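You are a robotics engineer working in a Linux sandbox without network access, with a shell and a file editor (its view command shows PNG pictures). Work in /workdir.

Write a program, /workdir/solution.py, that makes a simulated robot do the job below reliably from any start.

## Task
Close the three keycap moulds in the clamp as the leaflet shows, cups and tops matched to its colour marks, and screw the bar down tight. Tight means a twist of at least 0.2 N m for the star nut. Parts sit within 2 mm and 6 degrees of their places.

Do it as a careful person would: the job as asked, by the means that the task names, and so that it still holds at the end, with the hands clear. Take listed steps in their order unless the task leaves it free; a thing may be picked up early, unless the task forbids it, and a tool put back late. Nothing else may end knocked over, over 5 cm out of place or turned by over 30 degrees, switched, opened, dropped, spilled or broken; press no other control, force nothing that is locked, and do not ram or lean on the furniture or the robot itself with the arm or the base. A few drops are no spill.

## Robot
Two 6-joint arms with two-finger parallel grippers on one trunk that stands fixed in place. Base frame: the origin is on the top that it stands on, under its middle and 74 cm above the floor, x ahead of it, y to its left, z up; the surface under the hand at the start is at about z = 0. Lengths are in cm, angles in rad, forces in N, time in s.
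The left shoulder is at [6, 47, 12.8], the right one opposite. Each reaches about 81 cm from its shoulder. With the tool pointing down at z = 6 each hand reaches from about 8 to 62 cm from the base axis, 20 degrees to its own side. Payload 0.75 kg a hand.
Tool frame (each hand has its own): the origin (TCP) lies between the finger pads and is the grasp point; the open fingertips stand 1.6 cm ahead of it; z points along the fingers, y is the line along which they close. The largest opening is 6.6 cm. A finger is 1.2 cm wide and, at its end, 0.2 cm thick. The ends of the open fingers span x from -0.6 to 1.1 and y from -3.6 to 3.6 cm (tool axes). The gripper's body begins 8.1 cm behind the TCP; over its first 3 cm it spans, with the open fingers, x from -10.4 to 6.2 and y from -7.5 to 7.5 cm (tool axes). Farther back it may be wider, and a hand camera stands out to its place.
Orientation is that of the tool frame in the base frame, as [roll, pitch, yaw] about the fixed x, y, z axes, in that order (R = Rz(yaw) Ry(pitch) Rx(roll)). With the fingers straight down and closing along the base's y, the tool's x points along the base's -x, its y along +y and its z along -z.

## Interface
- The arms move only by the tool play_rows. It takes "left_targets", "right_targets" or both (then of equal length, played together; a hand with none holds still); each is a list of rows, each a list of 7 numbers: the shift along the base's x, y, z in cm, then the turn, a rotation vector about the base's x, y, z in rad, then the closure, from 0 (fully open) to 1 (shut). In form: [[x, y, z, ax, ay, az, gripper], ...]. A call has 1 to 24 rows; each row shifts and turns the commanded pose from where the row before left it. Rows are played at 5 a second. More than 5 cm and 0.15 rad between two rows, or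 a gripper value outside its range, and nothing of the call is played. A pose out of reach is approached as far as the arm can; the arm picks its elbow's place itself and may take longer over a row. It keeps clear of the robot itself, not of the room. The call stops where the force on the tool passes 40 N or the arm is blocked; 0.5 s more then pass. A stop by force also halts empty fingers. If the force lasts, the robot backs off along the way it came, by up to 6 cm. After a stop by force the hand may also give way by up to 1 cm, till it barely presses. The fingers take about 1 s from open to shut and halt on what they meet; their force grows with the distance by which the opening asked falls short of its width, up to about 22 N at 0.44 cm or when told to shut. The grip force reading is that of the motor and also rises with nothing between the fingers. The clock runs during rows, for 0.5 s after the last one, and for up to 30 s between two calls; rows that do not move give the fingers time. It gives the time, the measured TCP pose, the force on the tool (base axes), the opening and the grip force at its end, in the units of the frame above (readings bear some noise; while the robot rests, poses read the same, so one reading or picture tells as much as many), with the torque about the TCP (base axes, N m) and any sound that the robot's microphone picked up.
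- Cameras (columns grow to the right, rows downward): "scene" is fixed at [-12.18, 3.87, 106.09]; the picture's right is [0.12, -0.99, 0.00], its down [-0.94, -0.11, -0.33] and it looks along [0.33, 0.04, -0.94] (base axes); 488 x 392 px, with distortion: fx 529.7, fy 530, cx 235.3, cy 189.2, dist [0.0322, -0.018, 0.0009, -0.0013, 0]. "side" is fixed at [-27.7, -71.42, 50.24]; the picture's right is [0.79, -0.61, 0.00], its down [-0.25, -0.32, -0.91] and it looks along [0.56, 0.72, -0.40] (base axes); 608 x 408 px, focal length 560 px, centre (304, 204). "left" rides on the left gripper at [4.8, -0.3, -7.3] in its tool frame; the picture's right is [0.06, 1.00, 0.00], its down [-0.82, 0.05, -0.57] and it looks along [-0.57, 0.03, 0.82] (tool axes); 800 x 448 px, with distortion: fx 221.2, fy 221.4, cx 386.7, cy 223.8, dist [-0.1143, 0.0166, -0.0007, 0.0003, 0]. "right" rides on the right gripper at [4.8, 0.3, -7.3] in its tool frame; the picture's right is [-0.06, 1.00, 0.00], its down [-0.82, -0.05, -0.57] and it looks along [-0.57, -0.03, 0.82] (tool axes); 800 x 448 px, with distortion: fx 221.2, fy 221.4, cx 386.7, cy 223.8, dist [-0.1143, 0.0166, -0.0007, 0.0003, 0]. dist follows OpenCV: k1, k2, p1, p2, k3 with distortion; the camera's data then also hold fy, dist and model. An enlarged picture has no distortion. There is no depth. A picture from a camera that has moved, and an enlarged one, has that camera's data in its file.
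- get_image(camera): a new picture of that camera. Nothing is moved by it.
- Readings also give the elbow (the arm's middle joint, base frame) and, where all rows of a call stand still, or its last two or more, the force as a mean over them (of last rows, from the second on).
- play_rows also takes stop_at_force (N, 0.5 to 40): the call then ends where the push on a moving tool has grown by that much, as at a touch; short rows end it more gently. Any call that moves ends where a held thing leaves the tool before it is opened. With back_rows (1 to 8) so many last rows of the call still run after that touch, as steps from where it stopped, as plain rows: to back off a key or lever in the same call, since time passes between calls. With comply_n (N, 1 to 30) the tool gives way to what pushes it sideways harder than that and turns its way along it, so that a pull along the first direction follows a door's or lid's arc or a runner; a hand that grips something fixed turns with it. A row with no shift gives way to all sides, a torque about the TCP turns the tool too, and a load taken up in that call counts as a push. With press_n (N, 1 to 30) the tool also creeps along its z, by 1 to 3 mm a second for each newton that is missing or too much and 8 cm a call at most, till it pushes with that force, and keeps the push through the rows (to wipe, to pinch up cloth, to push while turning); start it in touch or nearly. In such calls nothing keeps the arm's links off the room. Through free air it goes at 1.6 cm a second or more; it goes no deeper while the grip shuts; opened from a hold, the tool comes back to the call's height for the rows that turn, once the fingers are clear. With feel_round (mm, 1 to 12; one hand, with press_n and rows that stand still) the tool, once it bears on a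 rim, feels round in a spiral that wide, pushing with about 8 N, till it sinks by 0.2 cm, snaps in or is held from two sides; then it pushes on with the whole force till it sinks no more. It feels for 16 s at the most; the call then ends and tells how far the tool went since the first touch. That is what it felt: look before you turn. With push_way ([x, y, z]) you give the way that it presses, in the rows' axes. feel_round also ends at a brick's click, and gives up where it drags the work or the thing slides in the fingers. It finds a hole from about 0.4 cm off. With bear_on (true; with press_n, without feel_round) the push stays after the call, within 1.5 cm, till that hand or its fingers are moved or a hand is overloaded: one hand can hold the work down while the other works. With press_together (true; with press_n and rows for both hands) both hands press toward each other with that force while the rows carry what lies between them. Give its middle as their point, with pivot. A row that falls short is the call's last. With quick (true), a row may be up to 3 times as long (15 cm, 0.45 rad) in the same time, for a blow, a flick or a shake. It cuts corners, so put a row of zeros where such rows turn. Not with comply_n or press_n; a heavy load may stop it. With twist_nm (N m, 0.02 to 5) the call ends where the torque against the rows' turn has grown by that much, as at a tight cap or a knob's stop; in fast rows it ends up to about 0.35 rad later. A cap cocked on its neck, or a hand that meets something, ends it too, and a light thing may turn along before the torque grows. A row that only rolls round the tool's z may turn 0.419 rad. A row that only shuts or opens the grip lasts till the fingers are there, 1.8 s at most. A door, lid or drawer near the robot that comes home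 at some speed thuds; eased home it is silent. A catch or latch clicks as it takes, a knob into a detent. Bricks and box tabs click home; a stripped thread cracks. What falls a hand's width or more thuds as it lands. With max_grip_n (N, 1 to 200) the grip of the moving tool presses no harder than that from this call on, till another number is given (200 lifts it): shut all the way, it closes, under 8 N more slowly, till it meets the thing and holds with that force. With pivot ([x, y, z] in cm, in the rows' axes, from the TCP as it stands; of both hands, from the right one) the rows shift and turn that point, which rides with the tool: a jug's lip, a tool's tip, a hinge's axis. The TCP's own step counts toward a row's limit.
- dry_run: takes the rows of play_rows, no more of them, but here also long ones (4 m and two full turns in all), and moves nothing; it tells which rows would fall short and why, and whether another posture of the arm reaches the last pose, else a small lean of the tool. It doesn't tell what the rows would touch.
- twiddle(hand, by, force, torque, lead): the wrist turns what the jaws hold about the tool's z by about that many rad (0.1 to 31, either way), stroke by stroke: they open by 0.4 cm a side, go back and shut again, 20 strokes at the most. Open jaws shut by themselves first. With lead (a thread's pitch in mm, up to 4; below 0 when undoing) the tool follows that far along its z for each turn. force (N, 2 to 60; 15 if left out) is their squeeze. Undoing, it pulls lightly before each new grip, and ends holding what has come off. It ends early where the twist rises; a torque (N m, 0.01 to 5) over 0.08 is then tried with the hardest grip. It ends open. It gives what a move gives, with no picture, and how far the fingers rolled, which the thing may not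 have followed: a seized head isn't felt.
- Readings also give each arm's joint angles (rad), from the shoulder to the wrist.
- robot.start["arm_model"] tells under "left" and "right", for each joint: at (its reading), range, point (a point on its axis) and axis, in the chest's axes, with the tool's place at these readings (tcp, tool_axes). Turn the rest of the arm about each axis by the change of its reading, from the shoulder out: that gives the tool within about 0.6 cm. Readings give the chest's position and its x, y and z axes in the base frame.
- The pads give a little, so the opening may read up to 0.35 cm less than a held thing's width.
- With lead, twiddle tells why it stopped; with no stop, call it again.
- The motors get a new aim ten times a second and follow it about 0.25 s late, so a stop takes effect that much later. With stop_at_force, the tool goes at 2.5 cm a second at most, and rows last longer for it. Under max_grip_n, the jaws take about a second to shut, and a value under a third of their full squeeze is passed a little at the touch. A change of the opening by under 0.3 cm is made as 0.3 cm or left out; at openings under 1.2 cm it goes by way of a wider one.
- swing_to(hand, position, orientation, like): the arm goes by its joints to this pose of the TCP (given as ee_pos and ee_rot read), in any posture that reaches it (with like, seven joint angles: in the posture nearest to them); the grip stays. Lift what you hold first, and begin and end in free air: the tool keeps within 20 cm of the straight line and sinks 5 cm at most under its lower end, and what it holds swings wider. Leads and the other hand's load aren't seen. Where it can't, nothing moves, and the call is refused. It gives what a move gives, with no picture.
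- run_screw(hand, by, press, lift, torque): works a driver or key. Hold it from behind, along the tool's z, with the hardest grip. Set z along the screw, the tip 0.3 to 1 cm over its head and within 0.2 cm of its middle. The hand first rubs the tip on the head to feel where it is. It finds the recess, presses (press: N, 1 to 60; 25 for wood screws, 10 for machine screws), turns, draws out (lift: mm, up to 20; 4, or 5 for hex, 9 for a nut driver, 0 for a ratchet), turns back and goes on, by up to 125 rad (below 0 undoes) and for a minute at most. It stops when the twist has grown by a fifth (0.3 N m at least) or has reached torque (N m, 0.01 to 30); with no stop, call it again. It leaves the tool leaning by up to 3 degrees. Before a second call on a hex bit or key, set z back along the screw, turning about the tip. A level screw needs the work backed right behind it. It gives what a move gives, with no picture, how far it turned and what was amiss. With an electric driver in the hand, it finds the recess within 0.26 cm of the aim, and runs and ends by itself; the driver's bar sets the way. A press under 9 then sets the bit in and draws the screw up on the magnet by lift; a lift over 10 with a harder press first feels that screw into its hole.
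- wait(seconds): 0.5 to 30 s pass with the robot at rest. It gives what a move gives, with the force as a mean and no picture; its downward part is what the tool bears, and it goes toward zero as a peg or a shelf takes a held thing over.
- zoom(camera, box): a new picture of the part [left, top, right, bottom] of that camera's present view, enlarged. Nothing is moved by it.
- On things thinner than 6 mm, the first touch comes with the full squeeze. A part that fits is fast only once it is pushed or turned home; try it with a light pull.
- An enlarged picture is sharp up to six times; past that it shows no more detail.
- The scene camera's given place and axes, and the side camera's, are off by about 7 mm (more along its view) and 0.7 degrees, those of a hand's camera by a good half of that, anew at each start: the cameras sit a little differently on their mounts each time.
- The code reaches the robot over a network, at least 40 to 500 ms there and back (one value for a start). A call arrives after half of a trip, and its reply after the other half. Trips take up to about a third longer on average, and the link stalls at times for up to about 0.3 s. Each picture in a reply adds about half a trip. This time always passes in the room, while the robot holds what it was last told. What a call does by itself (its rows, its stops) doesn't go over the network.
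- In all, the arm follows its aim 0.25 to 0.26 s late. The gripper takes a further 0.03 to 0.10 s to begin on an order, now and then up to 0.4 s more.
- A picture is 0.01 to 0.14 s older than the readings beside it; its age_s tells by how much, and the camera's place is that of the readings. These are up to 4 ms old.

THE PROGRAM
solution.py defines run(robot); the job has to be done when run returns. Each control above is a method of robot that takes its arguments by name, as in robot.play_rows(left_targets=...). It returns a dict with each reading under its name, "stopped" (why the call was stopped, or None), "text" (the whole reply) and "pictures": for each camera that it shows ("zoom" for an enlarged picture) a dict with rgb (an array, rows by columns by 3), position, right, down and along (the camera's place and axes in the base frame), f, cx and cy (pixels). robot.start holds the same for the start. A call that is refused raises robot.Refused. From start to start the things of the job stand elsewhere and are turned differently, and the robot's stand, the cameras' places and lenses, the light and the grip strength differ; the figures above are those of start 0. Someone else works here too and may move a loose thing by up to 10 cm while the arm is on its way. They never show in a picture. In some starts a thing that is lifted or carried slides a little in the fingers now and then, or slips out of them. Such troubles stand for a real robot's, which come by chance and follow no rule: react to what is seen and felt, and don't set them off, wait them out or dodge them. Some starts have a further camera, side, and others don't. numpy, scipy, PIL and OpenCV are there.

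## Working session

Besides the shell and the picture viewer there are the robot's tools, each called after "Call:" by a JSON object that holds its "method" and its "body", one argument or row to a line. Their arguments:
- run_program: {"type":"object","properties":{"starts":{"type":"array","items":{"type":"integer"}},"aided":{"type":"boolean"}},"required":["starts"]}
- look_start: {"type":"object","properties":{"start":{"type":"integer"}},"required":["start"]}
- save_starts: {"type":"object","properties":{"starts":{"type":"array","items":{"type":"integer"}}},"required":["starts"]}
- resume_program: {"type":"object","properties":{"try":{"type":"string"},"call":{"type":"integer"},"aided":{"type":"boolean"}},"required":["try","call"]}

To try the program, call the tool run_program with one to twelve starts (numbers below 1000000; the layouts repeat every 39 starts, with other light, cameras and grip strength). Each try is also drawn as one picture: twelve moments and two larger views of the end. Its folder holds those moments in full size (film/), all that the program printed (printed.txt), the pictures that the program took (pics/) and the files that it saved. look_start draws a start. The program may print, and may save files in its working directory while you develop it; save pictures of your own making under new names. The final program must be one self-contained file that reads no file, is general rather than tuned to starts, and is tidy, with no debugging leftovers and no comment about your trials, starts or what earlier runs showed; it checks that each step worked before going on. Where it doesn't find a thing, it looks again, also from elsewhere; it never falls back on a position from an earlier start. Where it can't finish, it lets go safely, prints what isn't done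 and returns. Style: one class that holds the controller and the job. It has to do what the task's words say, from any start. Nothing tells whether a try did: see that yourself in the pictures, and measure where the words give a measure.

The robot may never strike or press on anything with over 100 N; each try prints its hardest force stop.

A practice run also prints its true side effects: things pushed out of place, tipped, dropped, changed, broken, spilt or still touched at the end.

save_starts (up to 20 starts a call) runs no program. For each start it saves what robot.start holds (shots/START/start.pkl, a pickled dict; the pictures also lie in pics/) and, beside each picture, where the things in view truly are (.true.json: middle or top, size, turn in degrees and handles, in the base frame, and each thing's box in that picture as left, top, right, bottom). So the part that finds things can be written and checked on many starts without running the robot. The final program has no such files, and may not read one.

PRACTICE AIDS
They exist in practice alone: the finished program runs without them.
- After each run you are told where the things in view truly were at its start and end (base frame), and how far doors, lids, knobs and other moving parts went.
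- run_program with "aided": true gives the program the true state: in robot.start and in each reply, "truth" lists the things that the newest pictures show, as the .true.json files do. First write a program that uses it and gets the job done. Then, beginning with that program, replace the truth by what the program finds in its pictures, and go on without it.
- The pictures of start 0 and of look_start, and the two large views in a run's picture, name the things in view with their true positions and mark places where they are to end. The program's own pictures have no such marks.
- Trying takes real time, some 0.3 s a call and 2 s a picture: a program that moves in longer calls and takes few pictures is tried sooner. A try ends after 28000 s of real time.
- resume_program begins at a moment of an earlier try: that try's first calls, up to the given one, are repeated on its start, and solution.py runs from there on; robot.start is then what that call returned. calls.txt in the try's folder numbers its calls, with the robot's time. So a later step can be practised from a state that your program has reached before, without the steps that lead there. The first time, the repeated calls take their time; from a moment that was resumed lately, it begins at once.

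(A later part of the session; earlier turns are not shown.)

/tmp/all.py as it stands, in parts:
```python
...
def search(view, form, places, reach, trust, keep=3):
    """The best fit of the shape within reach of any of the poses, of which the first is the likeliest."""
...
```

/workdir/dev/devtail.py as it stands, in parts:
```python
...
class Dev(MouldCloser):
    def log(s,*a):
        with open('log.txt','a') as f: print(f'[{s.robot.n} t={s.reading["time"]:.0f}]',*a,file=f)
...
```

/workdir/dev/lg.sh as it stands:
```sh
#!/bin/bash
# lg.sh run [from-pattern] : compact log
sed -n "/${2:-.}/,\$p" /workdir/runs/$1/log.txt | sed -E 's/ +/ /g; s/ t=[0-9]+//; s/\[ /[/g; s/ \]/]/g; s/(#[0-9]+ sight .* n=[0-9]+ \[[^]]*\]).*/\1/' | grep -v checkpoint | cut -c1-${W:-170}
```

Call:
{"method": "run_program", "body": {
  "starts": [65,66,67,68,69,70,71,73,74,76,99,114]
}}

```text
start 65: the program ran to its end; ended at 582 s after 472 calls; force stops 0; side effects: none; picture: runs/059_start65/film.png
truly, at the start (base frame, cm): mould clamp middle [24.9, 9.7, 3.5], turned -85.0 degrees; mould cup middle [13.3, 34.9, 1.4], turned -23.0 degrees; mould cup middle [13.7, 10.9, 1.4], turned 114.0 degrees; mould cup middle [42.3, -0.5, 1.4], turned 5.0 degrees; stem core middle [26.0, 34.7, 1.2], turned 119.0 degrees; stem core middle [6.6, 13.3, 1.2], turned -1.0 degrees; stem core middle [9.2, 4.0, 1.2], turned 9.0 degrees; mould top middle [14.1, -5.8, 0.8], turned -122.0 degrees; mould top middle [12.4, -12.2, 0.8], turned -90.0 degrees; mould top middle [30.3, -8.2, 0.8], turned 136.0 degrees; pressure bar middle [34.1, 19.6, 0.5], turned -87.0 degrees; star nut middle [3.4, 21.8, 0.7], turned 53.0 degrees; star nut middle [32.6, -21.0, 0.7], turned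 81.0 degrees; mould leaflet middle [48.6, 25.6, 13.3], turned -88.0 degrees; green t-shirt middle [69.6, -20.0, 0.2], its own corners (two of the hem, then the upper outer ends) [[87.9, -6.5, 0.2], [87.8, -33.4, 0.5], [60.9, -40.9, 0.3], [60.9, 0.9, 0.3]], the middle of its top edge [53.6, -20.0, 0.2], 100% lying open
truly, at the end (base frame, cm): mould clamp middle [24.9, 9.7, 3.5], turned -85.0 degrees; mould cup middle [24.9, 9.7, 2.2], turned -85.0 degrees; mould cup middle [25.5, 3.7, 2.2], turned 95.0 degrees; mould cup middle [24.4, 15.7, 2.2], turned -85.0 degrees; stem core middle [24.9, 9.7, 3.1], turned 95.0 degrees; stem core middle [6.6, 13.3, 1.2], turned -1.0 degrees; stem core middle [9.2, 4.0, 1.2], turned 9.0 degrees; mould top middle [14.1, -5.8, 0.8], turned -122.0 degrees; mould top middle [12.4, -12.2, 0.8], turned -90.0 degrees; mould top middle [30.3, -8.2, 0.8], turned 136.0 degrees; pressure bar middle [34.1, 19.6, 0.5], turned -87.0 degrees; star nut middle [3.4, 21.8, 0.7], turned 53.0 degrees; star nut middle [32.6, -21.0, 0.7], turned 81.0 degrees; pad switch middle [19.8, 55.1, 0.8], turned -94.0 degrees; pad switch middle [19.8, 59.9, 0.8], turned -86.0 degrees; pad switch middle [24.6, 59.9, 0.8], turned -92.0 degrees
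Trying again: the core is not where it was.
Trying again: the core is not where it was.
Trying again: the core is not where it was.
Trying again: the core is not where it was.
Trying again: the core is not where it was.
Trying again: the core is not where it was.
Trying again: the core is not where it was.
Trying again: the core is not where it was.
Trying again: the core is not where it was.
Trying again: the core is not where it was.
Giving up: seating a core did not succeed in 10 tries.
Not done: a core is not in its place; a core is not in its place; a top is not in its place; a top is not in its place; a top is not in its place; a bar is not in its place; a nut is not in its place; a nut is not in its place; a nut is not known to be tight; a nut is not known to be tight.

start 66: the program ran to its end; ended at 1540 s after 1272 calls; force stops 0; side effects: none; picture: runs/059_start66/film.png
truly, at the start (base frame, cm): mould clamp middle [22.6, -1.8, 3.5], turned -91.0 degrees; mould cup middle [10.8, 10.7, 1.4], turned -46.0 degrees; mould cup middle [15.5, 20.2, 1.4], turned -89.0 degrees; mould cup middle [23.4, 23.5, 1.4], turned 139.0 degrees; stem core middle [11.8, 2.4, 1.2], turned 141.0 degrees; stem core middle [25.9, 17.3, 1.2], turned 19.0 degrees; stem core middle [8.2, -5.1, 1.2], turned 4.0 degrees; mould top middle [32.0, -34.5, 0.8], turned -8.0 degrees; mould top middle [16.1, -18.7, 0.8], turned -2.0 degrees; mould top middle [34.1, -26.2, 0.8], turned -109.0 degrees; pressure bar middle [34.3, 6.9, 0.5], turned -86.0 degrees; star nut middle [33.3, 27.8, 0.7], turned 27.0 degrees; star nut middle [33.8, -11.2, 0.7], turned 122.0 degrees; mould leaflet middle [53.2, 16.0, 13.3], turned -88.0 degrees
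truly, at the end (base frame, cm): mould clamp middle [21.5, -1.6, 3.5], turned -91.0 degrees; mould cup middle [21.4, -1.6, 2.2], turned -91.0 degrees; mould cup middle [21.5, -7.6, 2.2], turned -91.0 degrees; mould cup middle [21.5, 4.3, 2.2], turned 89.0 degrees; stem core middle [21.5, 4.4, 3.1], turned 89.0 degrees; stem core middle [21.4, -1.6, 3.1], turned -1.0 degrees; stem core middle [21.5, -7.6, 3.1], turned 179.0 degrees; mould top middle [21.5, -7.6, 3.8], turned 89.0 degrees; mould top middle [21.5, 4.4, 3.8], turned -91.0 degrees; mould top middle [21.4, -1.6, 3.8], turned -91.0 degrees; pressure bar middle [21.4, -1.5, 5.1], turned -91.0 degrees; star nut middle [21.6, 8.6, 6.2], turned -10.0 degrees; star nut middle [21.4, -11.8, 6.3], turned 150.0 degrees; pad switch middle [19.8, 54.7, 0.8], turned -91.0 degrees; pad switch middle [19.8, 59.5, 0.8], turned -96.0 degrees; pad switch middle [24.6, 54.7, 0.8], turned -84.0 degrees
The moulds are closed and both nuts are tight.

start 67: the program ran to its end; ended at 1850 s after 1257 calls; force stops 0; side effects: none; picture: runs/059_start67/film.png
truly, at the start (base frame, cm): mould clamp middle [26.0, 12.7, 3.5], turned -90.0 degrees; mould cup middle [29.5, 44.1, 1.4], turned 144.0 degrees; mould cup middle [16.2, 9.3, 1.4], turned 133.0 degrees; mould cup middle [14.2, 29.2, 1.4], turned -163.0 degrees; stem core middle [23.8, 31.6, 1.2], turned -147.0 degrees; stem core middle [39.0, -11.1, 1.2], turned 12.0 degrees; stem core middle [15.3, 1.4, 1.2], turned -132.0 degrees; mould top middle [36.0, -20.3, 0.8], turned 106.0 degrees; mould top middle [30.2, -9.2, 0.8], turned -118.0 degrees; mould top middle [23.2, -21.5, 0.8], turned -74.0 degrees; pressure bar middle [33.5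, 10.0, 0.5], turned -90.0 degrees; star nut middle [30.5, 32.0, 0.7], turned 92.0 degrees; star nut middle [18.9, -12.3, 0.7], turned 31.0 degrees; mould leaflet middle [47.7, 32.3, 13.3], turned -90.0 degrees; volume knob middle [34.2, 55.1, 0.8], turned -90.0 degrees; pad keycap middle [29.4, 55.1, 0.6], turned -88.0 degrees
truly, at the end (base frame, cm): mould clamp middle [25.5, 13.0, 3.5], turned -91.0 degrees; mould cup middle [25.5, 13.0, 2.2], turned 89.0 degrees; mould cup middle [25.4, 7.0, 2.2], turned 89.0 degrees; mould cup middle [25.6, 19.0, 2.2], turned 89.0 degrees; stem core middle [25.5, 13.0, 3.1], turned 179.0 degrees; stem core middle [25.4, 7.0, 3.1], turned -91.0 degrees; stem core middle [25.7, 19.0, 3.1], turned 179.0 degrees; mould top middle [25.4, 7.0, 3.8], turned -91.0 degrees; mould top middle [25.7, 19.0, 3.8], turned 89.0 degrees; mould top middle [25.5, 13.0, 3.8], turned 89.0 degrees; pressure bar middle [25.5, 12.9, 5.1], turned 89.0 degrees; star nut middle [25.7, 23.2, 6.2], turned -31.0 degrees; star nut middle [25.3, 2.8, 6.2], turned -19.0 degrees; pad switch middle [19.8, 55.1, 0.8], turned -94.0 degrees; pad switch middle [19.8, 59.9, 0.8], turned -86.0 degrees; pad switch middle [24.6, 59.9, 0.8], turned -92.0 degrees
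Trying again: the core is not where it was.
The moulds are closed and both nuts are tight.

start 68: the program ran to its end; ended at 642 s after 465 calls; force stops 0; side effects: none; picture: runs/059_start68/film.png
truly, at the start (base frame, cm): mould clamp middle [26.7, -11.1, 3.5], turned -91.0 degrees; mould cup middle [4.7, -18.3, 1.4], turned 64.0 degrees; mould cup middle [14.1, 14.3, 1.4], turned -29.0 degrees; mould cup middle [23.1, 9.1, 1.4], turned -104.0 degrees; stem core middle [41.8, -25.5, 1.2], turned -69.0 degrees; stem core middle [36.5, -26.7, 1.2], turned 96.0 degrees; stem core middle [17.0, -6.3, 1.2], turned -68.0 degrees; mould top middle [37.0, -37.6, 0.8], turned 25.0 degrees; mould top middle [16.5, -30.3, 0.8], turned 3.0 degrees; mould top middle [10.2, -8.6, 0.8], turned 113.0 degrees; pressure bar middle [34.0, -10.3, 0.5], turned -91.0 degrees; star nut middle [8.2, 6.7, 0.7], turned -155.0 degrees; star nut middle [18.0, -20.4, 0.7], turned -35.0 degrees; mould leaflet middle [48.5, 4.3, 13.3], turned -89.0 degrees; volume knob middle [34.2, 35.1, 0.8], turned -90.0 degrees; pad keycap middle [29.4, 35.1, 0.6], turned -88.0 degrees
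truly, at the end (base frame, cm): mould clamp middle [26.7, -11.1, 3.5], turned -91.0 degrees; mould cup middle [26.7, -11.1, 2.2], turned 89.0 degrees; mould cup middle [26.6, -17.1, 2.2], turned 89.0 degrees; mould cup middle [26.8, -5.1, 2.2], turned 89.0 degrees; stem core middle [26.7, -5.1, 3.1], turned -91.0 degrees; stem core middle [31.7, -28.8, 1.2], turned 95.0 degrees; stem core middle [26.7, -11.1, 3.1], turned -91.0 degrees; mould top middle [37.0, -37.6, 0.8], turned 25.0 degrees; mould top middle [16.5, -30.3, 0.8], turned 3.0 degrees; mould top middle [10.2, -8.6, 0.8], turned 113.0 degrees; pressure bar middle [34.0, -10.3, 0.5], turned -91.0 degrees; star nut middle [8.2, 6.7, 0.7], turned -155.0 degrees; star nut middle [18.0, -20.4, 0.7], turned -35.0 degrees; thumb nut middle [19.8, 59.0, 0.5], turned -90.0 degrees; pad switch middle [19.8, 49.5, 0.8], turned -96.0 degrees; pad switch middle [24.6, 49.5, 0.8], turned -89.0 degrees
Trying again: the core is not where it was.
Trying again: the core is not where it was.
Trying again: neither hand can get at the core.
Trying again: the core is not where it was.
Trying again: the core is not where it was.
Trying again: the core is not where it was.
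Trying again: the core is not where it was.
Trying again: the core is not where it was.
Trying again: the core is not where it was.
Trying again: the core is not where it was.
Trying again: the core is not where it was.
Trying again: the core is not where it was.
Giving up: seating a core did not succeed in 10 tries.
Not done: a core is not in its place; a top is not in its place; a top is not in its place; a top is not in its place; a bar is not in its place; a nut is not in its place; a nut is not in its place; a nut is not known to be tight; a nut is not known to be tight.

start 69: the program ran to its end; ended at 1613 s after 1234 calls; force stops 0; side effects: none; picture: runs/059_start69/film.png
truly, at the start (base frame, cm): mould clamp middle [25.7, 0.6, 3.5], turned -87.0 degrees; mould cup middle [6.7, 7.4, 1.4], turned 63.0 degrees; mould cup middle [24.5, 17.4, 1.4], turned -81.0 degrees; mould cup middle [31.6, 38.3, 1.4], turned -25.0 degrees; stem core middle [14.6, 21.5, 1.2], turned -24.0 degrees; stem core middle [11.3, -13.6, 1.2], turned 32.0 degrees; stem core middle [33.3, -27.0, 1.2], turned -133.0 degrees; mould top middle [44.7, -2.3, 0.8], turned -86.0 degrees; mould top middle [52.1, -9.2, 0.8], turned -134.0 degrees; mould top middle [27.3, -15.5, 0.8], turned 84.0 degrees; pressure bar middle [33.2, 3.1, 0.5], turned -88.0 degrees; star nut middle [20.4, 30.5, 0.7], turned 162.0 degrees; star nut middle [45.3, -26.9, 0.7], turned 136.0 degrees; mould leaflet middle [48.0, 25.3, 13.3], turned -95.0 degrees
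truly, at the end (base frame, cm): mould clamp middle [25.2, 1.6, 3.5], turned -88.0 degrees; mould cup middle [25.2, 1.6, 2.2], turned -88.0 degrees; mould cup middle [25.4, -4.4, 2.2], turned 92.0 degrees; mould cup middle [25.0, 7.6, 2.2], turned -88.0 degrees; stem core middle [25.0, 7.6, 3.1], turned 2.0 degrees; stem core middle [25.4, -4.4, 3.1], turned 92.0 degrees; stem core middle [25.1, 1.6, 3.1], turned -88.0 degrees; mould top middle [25.4, -4.4, 3.8], turned 92.0 degrees; mould top middle [25.0, 7.6, 3.8], turned -88.0 degrees; mould top middle [25.1, 1.6, 3.8], turned 92.0 degrees; pressure bar middle [25.2, 1.5, 5.1], turned -88.0 degrees; star nut middle [24.8, 11.7, 6.2], turned 27.0 degrees; star nut middle [25.6, -8.6, 6.2], turned 179.0 degrees; pad switch middle [24.6, 54.9, 0.8], turned -92.0 degrees; pad switch middle [19.8, 54.9, 0.8], turned -86.0 degrees; pad switch middle [24.6, 59.7, 0.8], turned -84.0 degrees
The moulds are closed and both nuts are tight.

start 70: the program ran to its end; ended at 1824 s after 1179 calls; force stops 0; side effects: none; picture: runs/059_start70/film.png
truly, at the start (base frame, cm): mould clamp middle [24.7, -3.3, 3.5], turned -89.0 degrees; mould cup middle [15.9, 14.8, 1.4], turned -105.0 degrees; mould cup middle [28.6, 16.4, 1.4], turned -12.0 degrees; mould cup middle [28.1, 26.2, 1.4], turned -102.0 degrees; stem core middle [15.6, -12.1, 1.2], turned -127.0 degrees; stem core middle [13.0, -1.6, 1.2], turned 82.0 degrees; stem core middle [36.6, -26.2, 1.2], turned -47.0 degrees; mould top middle [10.0, 5.4, 0.8], turned 134.0 degrees; mould top middle [23.9, -22.2, 0.8], turned -171.0 degrees; mould top middle [42.9, -7.4, 0.8], turned -141.0 degrees; pressure bar middle [33.2, -1.8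, 0.5], turned -82.0 degrees; star nut middle [12.2, 25.5, 0.7], turned 172.0 degrees; star nut middle [29.9, -27.5, 0.7], turned 68.0 degrees; mould leaflet middle [49.2, 20.3, 13.3], turned -89.0 degrees; volume knob middle [34.2, 45.1, 0.8], turned -90.0 degrees; pad keycap middle [29.4, 45.1, 0.6], turned -88.0 degrees
truly, at the end (base frame, cm): mould clamp middle [24.1, -3.3, 3.5], turned -91.0 degrees; mould cup middle [24.2, -3.3, 2.2], turned -91.0 degrees; mould cup middle [24.1, -9.3, 2.2], turned 89.0 degrees; mould cup middle [24.3, 2.7, 2.2], turned -91.0 degrees; stem core middle [24.1, -9.3, 3.1], turned -91.0 degrees; stem core middle [24.3, 2.7, 3.1], turned -1.0 degrees; stem core middle [24.2, -3.3, 3.1], turned -1.0 degrees; mould top middle [24.1, -9.3, 3.8], turned 89.0 degrees; mould top middle [24.3, 2.7, 3.8], turned 89.0 degrees; mould top middle [24.2, -3.3, 3.8], turned -91.0 degrees; pressure bar middle [24.1, -3.2, 5.1], turned -91.0 degrees; star nut middle [24.4, 6.9, 6.2], turned 90.0 degrees; star nut middle [23.9, -13.5, 6.3], turned 88.0 degrees; pad switch middle [24.6, 54.7, 0.8], turned -84.0 degrees; pad switch middle [19.8, 54.7, 0.8], turned -91.0 degrees; pad switch middle [24.6, 59.5, 0.8], turned -89.0 degrees
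Trying again: the nut is not where it was.
Trying again: a nut cannot be made out on its stud.
The moulds are closed and both nuts are tight.

start 71: the program ran to its end; ended at 1505 s after 1166 calls; force stops 0; side effects: none; picture: runs/059_start71/film.png
truly, at the start (base frame, cm): mould clamp middle [26.0, 3.1, 3.5], turned -89.0 degrees; mould cup middle [34.5, 31.3, 1.4], turned 37.0 degrees; mould cup middle [35.2, 15.8, 1.4], turned -4.0 degrees; mould cup middle [27.0, 40.3, 1.4], turned -139.0 degrees; stem core middle [7.3, 7.3, 1.2], turned -77.0 degrees; stem core middle [15.9, 30.6, 1.2], turned 116.0 degrees; stem core middle [14.6, -9.1, 1.2], turned -83.0 degrees; mould top middle [46.4, -16.9, 0.8], turned 2.0 degrees; mould top middle [25.6, -29.1, 0.8], turned -18.0 degrees; mould top middle [7.0, -10.4, 0.8], turned 133.0 degrees; pressure bar middle [33.2, -1.6, 0.5], turned -89.0 degrees; star nut middle [13.5, 1.7, 0.7], turned -107.0 degrees; star nut middle [39.2, -9.2, 0.7], turned -71.0 degrees; mould leaflet middle [50.4, 25.3, 13.3], turned -90.0 degrees; pad keycap middle [29.4, 50.1, 0.6], turned -88.0 degrees; volume knob middle [34.2, 50.1, 0.8], turned -90.0 degrees
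truly, at the end (base frame, cm): mould clamp middle [24.8, 2.8, 3.5], turned -93.0 degrees; mould cup middle [24.8, 2.9, 2.2], turned 87.0 degrees; mould cup middle [24.5, -3.1, 2.2], turned -93.0 degrees; mould cup middle [25.2, 8.9, 2.2], turned 87.0 degrees; stem core middle [25.2, 8.8, 3.1], turned -93.0 degrees; stem core middle [24.8, 2.8, 3.1], turned 87.0 degrees; stem core middle [24.5, -3.2, 3.1], turned -93.0 degrees; mould top middle [24.5, -3.2, 3.8], turned 87.0 degrees; mould top middle [25.2, 8.8, 3.8], turned 87.0 degrees; mould top middle [24.8, 2.8, 3.8], turned -93.0 degrees; pressure bar middle [24.8, 2.8, 5.1], turned -93.0 degrees; star nut middle [25.4, 13.0, 6.3], turned -91.0 degrees; star nut middle [24.2, -7.4, 6.2], turned -14.0 degrees; pad switch middle [24.6, 54.9, 0.8], turned -92.0 degrees; pad switch middle [19.8, 54.9, 0.8], turned -86.0 degrees; pad switch middle [24.6, 59.7, 0.8], turned -84.0 degrees
Trying again: the core is not where it was.
The moulds are closed and both nuts are tight.

start 73: the program ran to its end; ended at 1835 s after 1474 calls; force stops 0; side effects: none; picture: runs/059_start73/film.png
truly, at the start (base frame, cm): mould clamp middle [26.3, 10.5, 3.5], turned -91.0 degrees; mould cup middle [41.0, 0.2, 1.4], turned 129.0 degrees; mould cup middle [15.7, 15.2, 1.4], turned -64.0 degrees; mould cup middle [5.0, 23.0, 1.4], turned 123.0 degrees; stem core middle [24.1, 27.9, 1.2], turned -180.0 degrees; stem core middle [18.2, 2.3, 1.2], turned -57.0 degrees; stem core middle [37.7, -12.1, 1.2], turned -72.0 degrees; mould top middle [20.5, -10.7, 0.8], turned -25.0 degrees; mould top middle [12.1, -11.7, 0.8], turned -116.0 degrees; mould top middle [47.2, -14.8, 0.8], turned 44.0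 degrees; pressure bar middle [34.2, 7.8, 0.5], turned -90.0 degrees; star nut middle [26.7, 35.3, 0.7], turned 140.0 degrees; star nut middle [30.0, -18.5, 0.7], turned -143.0 degrees; mould leaflet middle [48.6, 28.9, 13.3], turned -91.0 degrees; green t-shirt middle [69.6, -20.0, 0.2], its own corners (two of the hem, then the upper outer ends) [[87.9, -6.5, 0.2], [87.8, -33.4, 0.5], [60.9, -40.9, 0.3], [60.9, 0.9, 0.3]], the middle of its top edge [53.6, -20.0, 0.2], 100% lying open
truly, at the end (base frame, cm): mould clamp middle [25.9, 10.7, 3.5], turned -92.0 degrees; mould cup middle [25.9, 10.6, 2.2], turned 88.0 degrees; mould cup middle [25.8, 4.6, 2.2], turned -92.0 degrees; mould cup middle [26.1, 16.6, 2.2], turned 88.0 degrees; stem core middle [26.2, 16.7, 3.1], turned 178.0 degrees; stem core middle [26.0, 10.7, 3.1], turned -92.0 degrees; stem core middle [25.8, 4.7, 3.1], turned 178.0 degrees; mould top middle [25.8, 4.7, 3.8], turned 88.0 degrees; mould top middle [26.1, 16.7, 3.8], turned 88.0 degrees; mould top middle [26.0, 10.7, 3.8], turned -92.0 degrees; pressure bar middle [25.9, 10.7, 5.1], turned -92.0 degrees; star nut middle [26.3, 20.9, 6.2], turned 29.0 degrees; star nut middle [25.6, 0.5, 6.2], turned 158.0 degrees; pad switch middle [19.8, 55.1, 0.8], turned -94.0 degrees; pad switch middle [24.6, 59.9, 0.8], turned -92.0 degrees; pad switch middle [19.8, 59.9, 0.8], turned -86.0 degrees
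Trying again: the core is not where it was.
Trying again: the core is not where it was.
Trying again: the core is not where it was.
Trying again: the core is not where it was.
Trying again: the core is not where it was.
The moulds are closed and both nuts are tight.

start 74: the program ran to its end; ended at 1784 s after 1224 calls; force stops 0; side effects: none; picture: runs/059_start74/film.png
truly, at the start (base frame, cm): mould clamp middle [22.0, -14.0, 3.5], turned -90.0 degrees; mould cup middle [27.1, 2.7, 1.4], turned -94.0 degrees; mould cup middle [11.9, -6.9, 1.4], turned -36.0 degrees; mould cup middle [16.7, 21.2, 1.4], turned 100.0 degrees; stem core middle [30.0, -12.3, 1.2], turned 67.0 degrees; stem core middle [38.4, -13.3, 1.2], turned 17.0 degrees; stem core middle [13.2, 14.3, 1.2], turned -129.0 degrees; mould top middle [22.3, -37.7, 0.8], turned 77.0 degrees; mould top middle [29.5, -30.5, 0.8], turned -14.0 degrees; mould top middle [3.9, -14.3, 0.8], turned -104.0 degrees; pressure bar middle [42.0, -37.5, 0.5], turned 91.0 degrees; star nut middle [24.3, 12.8, 0.7], turned 24.0 degrees; star nut middle [29.4, -22.6, 0.7], turned -166.0 degrees; mould leaflet middle [48.4, 15.1, 13.3], turned -92.0 degrees; volume knob middle [34.2, 35.1, 0.8], turned -90.0 degrees; pad keycap middle [29.4, 35.1, 0.6], turned -88.0 degrees
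truly, at the end (base frame, cm): mould clamp middle [20.8, -14.0, 3.5], turned -90.0 degrees; mould cup middle [20.8, -14.0, 2.2], turned 90.0 degrees; mould cup middle [20.9, -20.0, 2.2], turned 90.0 degrees; mould cup middle [20.8, -8.0, 2.2], turned 90.0 degrees; stem core middle [20.9, -20.0, 3.1], turned -180.0 degrees; stem core middle [20.8, -14.0, 3.1], turned -179.0 degrees; stem core middle [20.8, -8.0, 3.1], turned -180.0 degrees; mould top middle [20.9, -20.0, 3.8], turned 90.0 degrees; mould top middle [20.8, -8.0, 3.8], turned -90.0 degrees; mould top middle [20.8, -14.0, 3.8], turned 90.0 degrees; pressure bar middle [20.9, -14.1, 5.1], turned 90.0 degrees; star nut middle [20.7, -3.8, 6.2], turned -148.0 degrees; star nut middle [20.9, -24.2, 6.2], turned 42.0 degrees; thumb nut middle [19.8, 59.0, 0.5], turned -90.0 degrees; pad switch middle [24.6, 49.5, 0.8], turned -89.0 degrees; pad switch middle [19.8, 49.5, 0.8], turned -96.0 degrees
Trying again: the core is not where it was.
The moulds are closed and both nuts are tight.

start 76: the program ran to its end; ended at 484 s after 438 calls; force stops 0; side effects: none; picture: runs/059_start76/film.png
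truly, at the start (base frame, cm): mould clamp middle [22.9, -1.2, 3.5], turned -98.0 degrees; mould cup middle [6.9, 17.4, 1.4], turned 29.0 degrees; mould cup middle [28.4, 32.4, 1.4], turned -168.0 degrees; mould cup middle [25.5, 18.1, 1.4], turned -72.0 degrees; stem core middle [11.7, -7.8, 1.2], turned -104.0 degrees; stem core middle [10.8, -33.4, 1.2], turned 9.0 degrees; stem core middle [32.9, 16.1, 1.2], turned 99.0 degrees; mould top middle [21.3, -19.1, 0.8], turned 141.0 degrees; mould top middle [40.6, -20.8, 0.8], turned -176.0 degrees; mould top middle [11.4, 1.1, 0.8], turned 94.0 degrees; pressure bar middle [33.6, 1.1, 0.5], turned -96.0 degrees; star nut middle [18.2, 18.0, 0.7], turned -36.0 degrees; star nut middle [10.7, -27.9, 0.7], turned -49.0 degrees; mould leaflet middle [53.5, 15.7, 13.3], turned -93.0 degrees; volume knob middle [34.2, 45.1, 0.8], turned -90.0 degrees; pad keycap middle [29.4, 45.1, 0.6], turned -88.0 degrees
truly, at the end (base frame, cm): mould clamp middle [22.9, -1.2, 3.5], turned -98.0 degrees; mould cup middle [22.9, -1.2, 2.2], turned 82.0 degrees; mould cup middle [22.1, -7.2, 2.2], turned -98.0 degrees; mould cup middle [23.8, 4.7, 2.2], turned -98.0 degrees; stem core middle [11.7, -7.8, 1.2], turned -104.0 degrees; stem core middle [10.8, -33.4, 1.2], turned 9.0 degrees; stem core middle [23.0, -1.3, 3.1], turned 82.0 degrees; mould top middle [21.3, -19.1, 0.8], turned 141.0 degrees; mould top middle [40.6, -20.8, 0.8], turned -176.0 degrees; mould top middle [11.4, 1.1, 0.8], turned 94.0 degrees; pressure bar middle [33.6, 1.1, 0.5], turned -96.0 degrees; star nut middle [18.2, 18.0, 0.7], turned -36.0 degrees; star nut middle [10.7, -27.9, 0.7], turned -49.0 degrees; pad switch middle [19.8, 54.7, 0.8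], turned -91.0 degrees; pad switch middle [24.6, 54.7, 0.8], turned -84.0 degrees; pad switch middle [19.8, 59.5, 0.8], turned -96.0 degrees
Trying again: the core is not where it was.
Trying again: the core is not where it was.
Trying again: the core is not where it was.
Trying again: the core is not where it was.
Trying again: the core is not where it was.
Trying again: the core is not where it was.
Trying again: the core is not where it was.
Trying again: the core is not where it was.
Trying again: the core is not where it was.
Trying again: the core is not where it was.
Giving up: seating a core did not succeed in 10 tries.
Not done: a core is not in its place; a core is not in its place; a top is not in its place; a top is not in its place; a top is not in its place; a bar is not in its place; a nut is not in its place; a nut is not in its place; a nut is not known to be tight; a nut is not known to be tight.

start 99: the program ran to its end; ended at 940 s after 663 calls; force stops 7, the hardest at 52 N; side effects: none; picture: runs/059_start99/film.png
truly, at the start (base frame, cm): mould clamp middle [26.6, 3.7, 3.5], turned -90.0 degrees; mould cup middle [31.4, 38.0, 1.4], turned -138.0 degrees; mould cup middle [8.1, 17.4, 1.4], turned -177.0 degrees; mould cup middle [25.7, 27.3, 1.4], turned 71.0 degrees; stem core middle [19.2, 10.3, 1.2], turned -97.0 degrees; stem core middle [18.3, 1.9, 1.2], turned -68.0 degrees; stem core middle [9.0, 7.8, 1.2], turned -152.0 degrees; mould top middle [32.0, -27.2, 0.8], turned 7.0 degrees; mould top middle [14.3, -31.9, 0.8], turned 94.0 degrees; mould top middle [22.3, -13.7, 0.8], turned 69.0 degrees; pressure bar middle [33.5, 0.0, 0.5], turned -90.0 degrees; star nut middle [15.5, 15.0, 0.7],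 turned 69.0 degrees; star nut middle [39.5, -12.7, 0.7], turned -104.0 degrees; mould leaflet middle [48.4, 18.2, 13.3], turned -93.0 degrees; volume knob middle [34.2, 45.1, 0.8], turned -90.0 degrees; pad keycap middle [29.4, 45.1, 0.6], turned -88.0 degrees
truly, at the end (base frame, cm): mould clamp middle [26.5, 3.8, 3.5], turned -90.0 degrees; mould cup middle [26.5, 3.7, 2.2], turned -89.0 degrees; mould cup middle [26.5, -2.2, 2.2], turned -90.0 degrees; mould cup middle [26.5, 9.7, 2.2], turned 90.0 degrees; stem core middle [26.5, 3.7, 3.1], turned -89.0 degrees; stem core middle [26.5, 9.7, 3.1], turned -90.0 degrees; stem core middle [26.5, -2.2, 3.1], turned 90.0 degrees; mould top middle [26.5, -2.2, 3.8], turned 90.0 degrees; mould top middle [26.5, 9.7, 3.8], turned -90.0 degrees; mould top middle [26.5, 3.8, 3.8], turned -89.0 degrees; pressure bar middle [33.6, 1.3, 0.5], turned -89.0 degrees; star nut middle [15.5, 15.0, 0.7], turned 69.0 degrees; star nut middle [39.5, -12.7, 0.7], turned -104.0 degrees; pad switch middle [19.8, 54.7, 0.8], turned -91.0 degrees; pad switch middle [24.6, 54.7, 0.8], turned -84.0 degrees; pad switch middle [19.8, 59.5, 0.8], turned -96.0 degrees
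Trying again: the bar is not where it was.
Trying again: the bar is not where it was.
Trying again: the bar is not where it was.
Trying again: the bar is not where it was.
Trying again: the bar is not where it was.
Trying again: the bar is not where it was.
Trying again: the fingers have not got round the bar.
Trying again: neither hand can get at the bar.
Trying again: the bar is not where it was.
Trying again: the fingers have not got round the bar.
Giving up: seating a bar did not succeed in 10 tries.
Not done: a bar is not in its place; a nut is not in its place; a nut is not in its place; a nut is not known to be tight; a nut is not known to be tight.

start 114: the program ran to its end; ended at 2161 s after 1348 calls; force stops 0; side effects: none; picture: runs/059_start114/film.png
truly, at the start (base frame, cm): mould clamp middle [17.7, -22.7, 3.5], turned 148.0 degrees; mould cup middle [20.4, 20.3, 1.4], turned -164.0 degrees; mould cup middle [34.4, 36.5, 1.4], turned -179.0 degrees; mould cup middle [25.8, 31.4, 1.4], turned -73.0 degrees; stem core middle [7.5, 20.4, 1.2], turned 93.0 degrees; stem core middle [12.6, 2.4, 1.2], turned -86.0 degrees; stem core middle [11.2, -6.1, 1.2], turned -72.0 degrees; mould top middle [19.3, 6.5, 0.8], turned -113.0 degrees; mould top middle [18.8, -9.4, 0.8], turned -10.0 degrees; mould top middle [44.7, -8.0, 0.8], turned -41.0 degrees; pressure bar middle [30.6, 10.3, 0.5], turned -107.0 degrees; star nut middle [19.4, 30.6, 0.7], turned -165.0 degrees; star nut middle [25.1, -6.0, 0.7], turned -150.0 degrees; mould leaflet middle [52.4, 25.9, 13.3], turned -88.0 degrees; green t-shirt middle [69.6, -20.0, 0.2], its own corners (two of the hem, then the upper outer ends) [[87.9, -6.5, 0.2], [87.8, -33.4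, 0.5], [60.9, -40.9, 0.3], [60.9, 0.9, 0.3]], the middle of its top edge [53.6, -20.0, 0.2], 100% lying open
truly, at the end (base frame, cm): mould clamp middle [17.3, -23.2, 3.5], turned 146.0 degrees; mould cup middle [17.3, -23.2, 2.2], turned -34.0 degrees; mould cup middle [12.3, -19.8, 2.2], turned -33.0 degrees; mould cup middle [22.3, -26.5, 2.2], turned 146.0 degrees; stem core middle [12.3, -19.8, 3.1], turned 57.0 degrees; stem core middle [17.3, -23.1, 3.1], turned 56.0 degrees; mould top middle [12.3, -19.8, 3.8], turned -33.0 degrees; mould top middle [22.3, -26.5, 3.8], turned -34.0 degrees; mould top middle [17.3, -23.2, 3.8], turned -34.0 degrees; pressure bar middle [17.2, -23.2, 5.1], turned 146.0 degrees; star nut middle [25.7, -28.9, 6.2], turned 86.0 degrees; star nut middle [8.8, -17.5, 6.2], turned 175.0 degrees; pad switch middle [19.8, 55.1, 0.8], turned -94.0 degrees; pad switch middle [19.8, 59.9, 0.8], turned -86.0 degrees; pad switch middle [24.6, 59.9, 0.8], turned -92.0 degrees; pad keycap middle [29.4, 55.1, 0.6], turned -88.0 degrees
Trying again: the bar is not in the left hand.
Trying again: the bar is not in the left hand.
The moulds are closed and both nuts are tight.
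```

```bash
cd /workdir; for r in 65 68 76 73; do echo "== $r"; grep -E "discovered core|sight core|MISHAP|PLAN core|SEATED core" runs/059_start$r/log.txt | sed -E 's/ +/ /g; s/ t=[0-9]+//; s/\[ /[/g; s/ \]/]/g; s/(n=[0-9]+) \[[^]]*\]/\1/' | cut -c1-150 | head -22; done
```

```text
== 65
[20] discovered core [5.27 13.472] 0.794407239531227
[20] discovered core [24.725 34.944] 0.7664765680932324
[226] discovered core [10.631 3.958] 0.8005579553932217
[226] PLAN core 0.0897409918436842 ('left', 0, False)
[233] #47 sight core [26.13 34.9 0.14 -0.14 -0.03 28.06] q=0.86 n=229 [5.285 0.055 -0.075] [0. 0.]
[238] #48 sight core [26.09 34.86 -0.03 -0.13 0.06 27.79] q=0.83 n=283 [5.163 0.057 -0.086] [0. 0.]
[270] SEATED core
[270] PLAN core 0.2631260771672119 ('left', 0, False)
[275] #58 sight core [6.91 13.39 0.11 0.19 -0.12 88.72] q=0.83 n=246 [5.004 0.051 -0.063] [0. 0.]
[279] #59 sight core [6.86 13.36 -0.02 -0.01 0. 88.49] q=0.87 n=283 [4.903 0.043 -0.042] [0. 0.]
[279] MISHAP the core is not where it was
[294] discovered core [7.286 12.662] 0.795060112764204
[294] PLAN core 0.24570099436309278 ('left', 0, False)
[298] #60 sight core [6.92 13.37 0.02 0.06 0.05 88.68] q=0.83 n=246 [5.016 0.054 -0.065] [0. 0.]
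[301] #61 sight core [6.9 13.37 -0.03 -0.04 0.04 88.41] q=0.85 n=274 [4.806 0.064 -0.067] [0. 0.]
[301] MISHAP the core is not where it was
[316] discovered core [7.286 12.661] 0.7986469146880524
[316] PLAN core 0.29057836346236104 ('left', 0, False)
[320] #62 sight core [6.94 13.36 0.03 0.07 -0. 88.64] q=0.83 n=246 [5.097 0.048 -0.058] [0. 0.]
[325] #63 sight core [6.89 13.34 -0.03 -0.05 -0.02 88.46] q=0.86 n=282 [4.92 0.044 -0.046] [0. 0.]
[325] MISHAP the core is not where it was
[340] discovered core [7.286 12.662] 0.7946939444768463
== 68
[17] discovered core [54.467 19.178] 0.7934713866761388
[17] discovered core [18.548 -6.575] 0.7834607387700853
[17] discovered core [38.451 -27.375] 0.7607932784141769
[185] PLAN core 0.09232595287276815 ('right', 0, False)
[189] #45 sight core [36.36 -26.45 0.13 -0.05 0.25 5.19] q=0.79 n=233 [5.259 0.037 -0.015] [0. 0.]
[195] #46 sight core [36.99 -25.54 -0.01 0.06 -0.04 2.75] q=0.09 n=238 [5.024 0.184 -0.217] [0. 0.]
[195] MISHAP the core is not where it was
[208] discovered core [19.653 41.224] 0.7588139854695549
[208] PLAN core 6.102965702216254 ('left', 0.5, True)
[212] #47 sight core [19.93 39.34 0.54 0.22 0.05 5.72] q=0.40 n=225 [5.449 0.178 0.148] [0. 0.]
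[212] MISHAP the core is not where it was
[224] discovered core [42.533 -25.368] 0.75876929152729
[224] PLAN core 0.2148737895035917 ('right', 0, False)
[228] #48 sight core [41.78 -25.26 -0.04 0.1 -0.17 20.07] q=0.81 n=282 [5.21 0.049 -0.025] [0. 0.]
[232] #49 sight core [41.74 -25.28 0.01 -0.14 0.22 20.31] q=0.78 n=243 [5.069 0.049 -0.022] [0. 0.]
[261] SEATED core
[261] PLAN core 0.10822545233816835 ('right', 0, False)
[266] #59 sight core [16.71 -5.63 0.12 0.66 -0.12 21.22] q=0.75 n=250 [5.259 0.06 -0.048] [0. 0.]
[269] #60 sight core [16.66 -5.76 -0.04 0.1 0.24 21.39] q=0.80 n=244 [5.268 0.065 -0.047] [0. 0.]
[308] SEATED core
[308] PLAN core inf False
[308] MISHAP neither hand can get at the core
== 76
[24] discovered core [12.728 -7.392] 0.8276459640307753
[24] discovered core [11.955 -32.675] 0.7926746396346357
[24] discovered core [33.786 16.483] 0.7801010034522622
[163] PLAN core 0.10449146052626698 ('left', 0, False)
[168] #39 sight core [32.88 16.57 0.25 0.39 0.46 9.61] q=0.75 n=246 [5.217 0.068 -0.08] [0. 0.]
[171] #40 sight core [33. 16.51 -0.09 0.12 -0.15 9.73] q=0.74 n=245 [5.079 0.058 -0.059] [0. 0.]
[202] SEATED core
[202] PLAN core 0.4008358543722641 ('right', 0, False)
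[208] #50 sight core [11.37 -6.97 0.13 0.14 0.04 77.71] q=0.75 n=234 [4.909 0.051 -0.053] [0. 0.]
[208] MISHAP the core is not where it was
[228] discovered core [11.382 -6.92] 0.8228372587225601
[228] PLAN core 0.40373155540110217 ('right', 0, False)
[233] #51 sight core [11.39 -6.99 0.01 0.13 0.06 77.67] q=0.76 n=233 [4.989 0.05 -0.053] [0. 0.]
[233] MISHAP the core is not where it was
[253] discovered core [11.382 -6.919] 0.8242550070348792
[253] PLAN core 0.38470478123790325 ('right', 0, False)
[257] #52 sight core [11.43 -6.99 -0.01 -0.07 -0.08 77.68] q=0.76 n=234 [4.984 0.047 -0.056] [0. 0.]
[257] MISHAP the core is not where it was
[277] discovered core [11.381 -6.919] 0.8239281402615286
[277] PLAN core 0.38651438504191915 ('right', 0, False)
[282] #53 sight core [11.4 -6.99 0.02 0.04 0. 77.68] q=0.74 n=232 [5.009 0.054 -0.054] [0. 0.]
[285] #54 sight core [11.36 -7.01 -0.1 0.07 0.39 77.9] q=0.79 n=242 [4.773 0.076 -0.079] [0. 0.]
== 73
[20] discovered core [17.427 0.472] 0.8161114407807192
[20] discovered core [23.267 25.957] 0.7768188149406249
[20] discovered core [36.873 -14.033] 0.755491640568733
[180] PLAN core 0.08356947032661415 ('left', 0, False)
[184] #43 sight core [18.43 2.11 0.14 -0.16 0.08 31.8] q=0.78 n=236 [5.042 0.05 -0.078] [0. 0.]
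[188] #44 sight core [18.39 2.14 -0.07 -0.1 0.13 31.47] q=0.78 n=270 [4.929 0.049 -0.082] [0. 0.]
[188] MISHAP the core is not where it was
[204] discovered core [18.662 1.679] 0.8156956112410101
[204] PLAN core 0.08426916406479856 ('left', 0, False)
[209] #45 sight core [18.45 2.18 0.04 -0.02 -0.06 31.86] q=0.79 n=244 [5.014 0.045 -0.075] [0. 0.]
[213] #46 sight core [18.4 2.16 -0.08 0.01 0.03 31.48] q=0.79 n=260 [4.942 0.046 -0.086] [0. 0.]
[213] MISHAP the core is not where it was
[229] discovered core [18.662 1.679] 0.8148349705879948
[229] PLAN core 0.08427519426428613 ('left', 0, False)
[234] #47 sight core [18.43 2.17 0.1 0.08 -0.05 31.81] q=0.80 n=242 [5.078 0.042 -0.07] [0. 0.]
[238] #48 sight core [18.41 2.17 -0.1 -0.08 0.06 31.46] q=0.79 n=261 [4.903 0.047 -0.08] [0. 0.]
[238] MISHAP the core is not where it was
[254] discovered core [18.661 1.679] 0.8154668134719705
[254] PLAN core 0.08428652032201045 ('left', 0, False)
[260] #49 sight core [18.44 2.17 0.08 0.03 -0.02 31.76] q=0.78 n=246 [4.979 0.05 -0.077] [0. 0.]
[260] MISHAP the core is not where it was
[276] discovered core [18.662 1.679] 0.8152025631907814
```

```bash
cd /workdir; grep -E "discovered core" runs/059_start68/log.txt | tail -9; python3 - <<'E'
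import glob,re,numpy as np,collections
d=collections.defaultdict(list)
for f in glob.glob('runs/05[79]*/log.txt')+glob.glob('runs/041*/log.txt'):
    for l in open(f):
        if ' sight ' in l and 'clamp' not in l and float(re.search(r'q=(\S+)',l)[1])>0.6:
            g=re.findall(r'\[([^][]*)\]',l)
            if len(g)<5: continue
            c=np.array(g[-2].split(),float); t=np.array(g[-1].split(),float)
            d[l.split()[4]].append([*c,np.linalg.norm(c[1:]-t),float(re.search(r'q=(\S+)',l)[1])])
np.set_printoptions(precision=2,suppress=True)
for k,v in d.items(): print(k,len(v),np.min(v,0),np.median(v,0),np.max(v,0))
E
W=200 dev/lg.sh 059_start99 'PLAN bar' | grep -vE "leaflet" | head -44
```

```text
[321 t=442] discovered core [19.658 41.232] 0.7578240822239035
[338 t=464] discovered core [19.663 41.238] 0.750976376703533
[355 t=487] discovered core [19.654 41.226] 0.7590958961078402
[372 t=509] discovered core [19.652 41.223] 0.7589645572905378
[389 t=531] discovered core [19.655 41.227] 0.7599945559859742
[406 t=553] discovered core [19.661 41.238] 0.7524608057773728
[423 t=576] discovered core [19.656 41.228] 0.7618071496262024
[440 t=598] discovered core [19.658 41.231] 0.7557532977539795
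[457 t=620] discovered core [19.652 41.224] 0.7584764531100524
cup 270 [ 4.68 -0.49 -0.69  0.    0.68] [5.04 0.11 0.1  0.04 0.78] [5.35 0.45 0.27 0.23 0.85]
core 286 [ 4.75 -0.07 -0.1   0.01  0.63] [ 5.26  0.04 -0.04  0.06  0.84] [5.61 0.1  0.04 0.14 0.93]
top 243 [ 4.59 -0.53 -0.67  0.    0.72] [5.06 0.11 0.1  0.05 0.88] [5.37 0.47 0.28 0.2  0.96]
bar 101 [ 4.62 -0.09 -0.09  0.01  0.66] [ 5.29 -0.01 -0.    0.03  0.94] [5.61 0.1  0.06 0.13 0.97]
nut 141 [ 3.89 -0.03 -0.08  0.01  0.7 ] [ 4.29  0.04 -0.02  0.05  0.79] [4.72 0.13 0.05 0.15 0.87]
[497] PLAN bar 6.200430272443069 ('right', -0.5, True)
[503] #119 sight bar [30.94 -0.12 -0.61 -0.17 0.06 87.12] q=0.43 n=220 [0.24 1.58 2.17 0.97 1.35 0.16]
[503] MISHAP the bar is not where it was
[515] discovered bar [32.063 0.052] 0.8293935450658657
[515] PLAN bar 6.072933809794464 ('right', -0.5, True)
[520] #120 sight bar [31.02 2.65 0.06 0.04 0.07 87.06] q=0.40 n=282 [0.24 1.18 1.54 0.6 1.37 0.16]
[520] MISHAP the bar is not where it was
[532] discovered bar [32.04 0.055] 0.8283852754447976
[532] PLAN bar 6.177115562151083 ('right', -0.5, True)
[535] #121 sight bar [31.04 4.19 -0.02 0.22 0.1 86.74] q=0.46 n=269 [0.25 1.5 1.79 0.7 1.35 0.18]
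[535] MISHAP the bar is not where it was
[547] discovered bar [32.06 0.052] 0.8324172367149686
[547] PLAN bar 6.086576692505426 ('right', -0.5, True)
[552] #122 sight bar [31.08 3. -0.09 -0. -0. 87.34] q=0.44 n=283 [0.23 1.07 1.44 0.57 1.34 0.14]
[552] MISHAP the bar is not where it was
[564] discovered bar [32.045 0.055] 0.829553379907735
[564] PLAN bar 6.168434438152655 ('right', -0.5, True)
[569] #123 sight bar [30.88 0.11 -0.64 -0.04 0.26 86.62] q=0.40 n=233 [0.24 1.01 1.92 0.83 1.37 0.19]
[569] MISHAP the bar is not where it was
[581] discovered bar [32.038 0.056] 0.833300288889719
[581] PLAN bar 6.1955650727786935 ('right', -0.5, True)
[585] #124 sight bar [30.96 3.4 -0.09 -0.45 0.64 86.87] q=0.40 n=268 [0.3 1.32 1.71 0.65 1.44 0.18]
[585] MISHAP the bar is not where it was
[597] discovered bar [32.06 0.052] 0.8339735421683766
[597] PLAN bar 6.086469769204379 ('right', -0.5, True)
[600] #125 sight bar [31.26 4.4 -0.55 -0.95 -0.14 88.11] q=0.75 n=276 [0.18 1.79 2. 0.72 1.01 0.1]
[604] stopped stopped in row 3 (right hand): the arm was blocked (hand on something outside); the commanded pose is now the measured one 3.74 [0.6 -1.9 0.9 0. 0.09 0.02]
[605] #126 sight bar [31.11 4.71 -0.01 2.04 2.48 88.09] q=0.75 n=244 [0.14 0.74 0.96 0.44 0.87 0.1]
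[608] stopped stopped in row 3 (right hand): the arm was blocked (hand on something outside); the commanded pose is now the measured one 3.74 [0. -1.2 1. -0.05 0.11 0.12]
[611] stopped stopped in row 3 (right hand): the force on the tool passed its limit at 42 N (the readings are from after the stop); the commanded pose is now the measured one 3.71 [0. -1.4 4. -0.08 0.
[614] stopped stopped in row 4 (right hand): the force on the tool passed its limit at 41 N (the readings are from after the stop); the commanded pose is now the measured one 3.68 [-0.6 -1.6 3.6 -0.08
[614] at grip [-23.8 1.9 -20.6 -2. 1.9 1.6] [-0.6 -1.6 3.6 -0.08 0.09 0.12]
[614] MISHAP the fingers have not got round the bar
[615] PLAN bar inf False
[615] MISHAP neither hand can get at the bar
[626] discovered bar [32.02 1.026] 0.8302895840521519
[626] PLAN bar 7.886951160107374 ('right', -0.7, True)
[630] #127 sight bar [31.84 -0.96 -1.05 -0.23 -0.1 88.36] q=0.66 n=164 [0.27 3.89 1.11 1.01 1.66 0.13]
[633] stopped stopped in row 3 (right hand): the force on the tool passed its limit at 45 N (the readings are from after the stop); the commanded pose is now the measured one 3.78 [-1.9 -1.3 1.6 -0.02
[634] #128 sight bar [32.43 0.84 0.02 -0.9 0.86 88.86] q=0.33 n=190 [0.31 0.73 0.71 0.47 1.63 0.21]
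[634] MISHAP the bar is not where it was
[646] discovered bar [32.019 1.027] 0.8322436620864546
[646] PLAN bar 7.890180262755069 ('right', -0.7, True)
[650] #129 sight bar [31.75 1.13 -0.73 -0.9 -0.47 88.32] q=0.88 n=245 [0.14 4. 0.94 0.89 0.79 0.08]
```

```bash
cd /workdir; W=190 dev/lg.sh 059_start114 'PLAN bar' | grep -vE "lower" | head -30; echo; dev/lg.sh 059_start70 | grep -B4 -A3 "MISHAP"
```

```text
[563] PLAN bar 0.791705120263162 ('left', 0, True)
[570] #121 sight bar [30.7 10.39 0.05 -0.07 -0.3 72.81] q=0.94 n=255 [0.28 0.24 0.81 0.73 1.48 0.11]
[574] #122 sight bar [30.65 10.39 -0.01 -0.09 -0.15 72.76] q=0.94 n=254 [0.25 0.22 0.52 0.59 1.42 0.1]
[583] at grip [0.3 1.1 0.2 -0.3 -0.4 -0.3] [3.4 -4.8 -3.8 -0.01 0. 0.01]
[584] gap 2.94 33.0
[585] stopped stopped in row 4 (left hand): the held thing left the tool; the commanded pose is now the measured one 0.0 [1.2 -2.5 -0.2 0.09 -0.02 0.05]
[585] MISHAP the bar is not in the left hand
[602] discovered bar [30.214 10.722] 0.9602647704137148
[602] leaflet [42.88 25.94 0. 0. 0. -86.88]
[602] PLAN bar 0.7980793634144216 ('left', 0, True)
[606] #123 sight bar [30.62 10.65 0.01 -0.26 -0.17 73.13] q=0.95 n=255 [0.28 0.24 0.81 0.72 1.49 0.11]
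[612] #124 sight bar [30.61 10.66 -0.01 0. 0.03 73.1] q=0.94 n=255 [0.25 0.2 0.5 0.59 1.42 0.1]
[618] at grip [-0.5 0.3 0.3 -0.3 -0.2 0.2] [0.1 1.2 -3.8 -0.07 -0.03 0.06]
[619] gap 2.94 33.2
[623] #125 hold bar [30.53 10.79 2.64 0.64 -0.27 72.98] q=0.88 n=402 [0.07 0.07 0.17 0.14 0.26 0.03] [-0.3 0.4 0.1 0. 0.2 0.2]
[624] stopped stopped in row 5 (left hand): the held thing left the tool; the commanded pose is now the measured one 0.0 [3.8 -2.5 2.1 0.07 -0.01 0.02]
[624] MISHAP the bar is not in the left hand
[637] discovered bar [31.18 10.994] 0.955076485436517
[637] leaflet [42.88 25.94 0. 0. 0. -86.88]
[637] PLAN bar 0.8280651940900989 ('left', 0, True)
[641] #126 sight bar [31.54 10.94 0. -0.29 -0.03 69.39] q=0.95 n=256 [0.28 0.24 0.82 0.79 1.45 0.11]
[645] #127 sight bar [31.54 10.94 0.04 0.15 -0.05 69.37] q=0.94 n=255 [0.25 0.21 0.51 0.67 1.4 0.1]
[649] at grip [0.4 -0. -0.1 0.1 0.1 0.4] [1.1 -0.4 1.9 0.03 0.06 0.04]
[650] gap 2.94 33.1
[654] #128 hold bar [31.39 11.15 2.86 0.54 0.33 69.47] q=0.88 n=405 [0.08 0.08 0.24 0.18 0.25 0.04] [0.2 -0.6 0.1 0. -0.4 -0.1]
[659] #129 hold bar [26.11 1.95 2.06 0.19 -0.13 -179.79] q=0.84 n=401 [0.06 0.07 0.15 0.27 0.09 0.04] [-0.1 -0.1 0.5 0. -0.1 -0.1]
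[669] PLAN bar 0.287621653901295 ('right', 0, False)
[676] #130 sight bar [25.62 1.93 0.32 0.93 -0.17 -179.73] q=0.93 n=252 [0.27 0.26 0.69 1.52 0.5 0.1]
[683] #131 sight bar [25.6 2. -0.12 -0.58 -0.1 -179.79] q=0.91 n=254 [0.19 0.23 0.49 1.45 0.35 0.1]
[689] at grip [-0.2 -0.8 -0.1 -0.4 0.1 -0.3] [2.1 9.7 -1.5 -0.08 -0.03 -0.05]

[633] SEATED nut
[633] PLAN nut 0.10419828782579517 ('right', 0, False)
[640] #151 sight nut [30.17 -27.37 0.15 0.27 -0.02 10.13] q=0.77 n=199 [0.27 0.22 0.67 1.02 0.76 0.86]
[643] #152 sight nut [30.25 -27.65 0.03 -0.07 0.09 9.25] q=0.12 n=194 [0.55 0.29 0.91 1.35 1.15 1.64]
[643] MISHAP the nut is not where it was
[659] discovered nut [26.36 -20.815] 0.8935130764865359
[659] leaflet [40.71 20.28 0. 0. 0. -88.92]
[659] PLAN nut 0.08545598930768722 ('right', 0, False)
--
[845] firm 0.36 0.3666098282138455 2.64 [-1.2 -3.5 7.8 0.04 -0.15 0.09] -0.6039018318836322
[847] #214 sight clamp [24.03 -3.05 0.07 0.45 0.15 92.46] q=0.59 n=367 [0.13 0.21 0.44 0.23 0.29 0.11]
[847] #215 sight clamp [24.14 -2.91 -0.65 -1.34 -1.91 92.] q=0.70 n=357 [0.12 0.37 1.03 0.48 0.3 0.09]
[847] #216 nut nut [24.96 -13.19 5.59 -0.12 -0.04 25.95] q=0.54 n=174 [0.46 0.23 0.72 0.98 0.9 1.22] REL [0.65 -0.36 -0.51 -0.13 -0.01 -0.]
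[847] MISHAP a nut cannot be made out on its stud
[849] SCREW left 2.6 -2.6
[856] #217 sight clamp [24.57 -2.84 -0.03 -0. -0.16 90.12] q=0.75 n=228 [0.27 0.35 0.78 0.44 0.17 0.2]
[856] #218 nut nut [24.55 7.43 5.63 -0.2 0.18 44.45] q=0.88 n=164 [0.24 0.46 0.72 0.92 0.95 0.92] REL [0.08 0.05 -0.47 -0.12 0.23 -0.]
```

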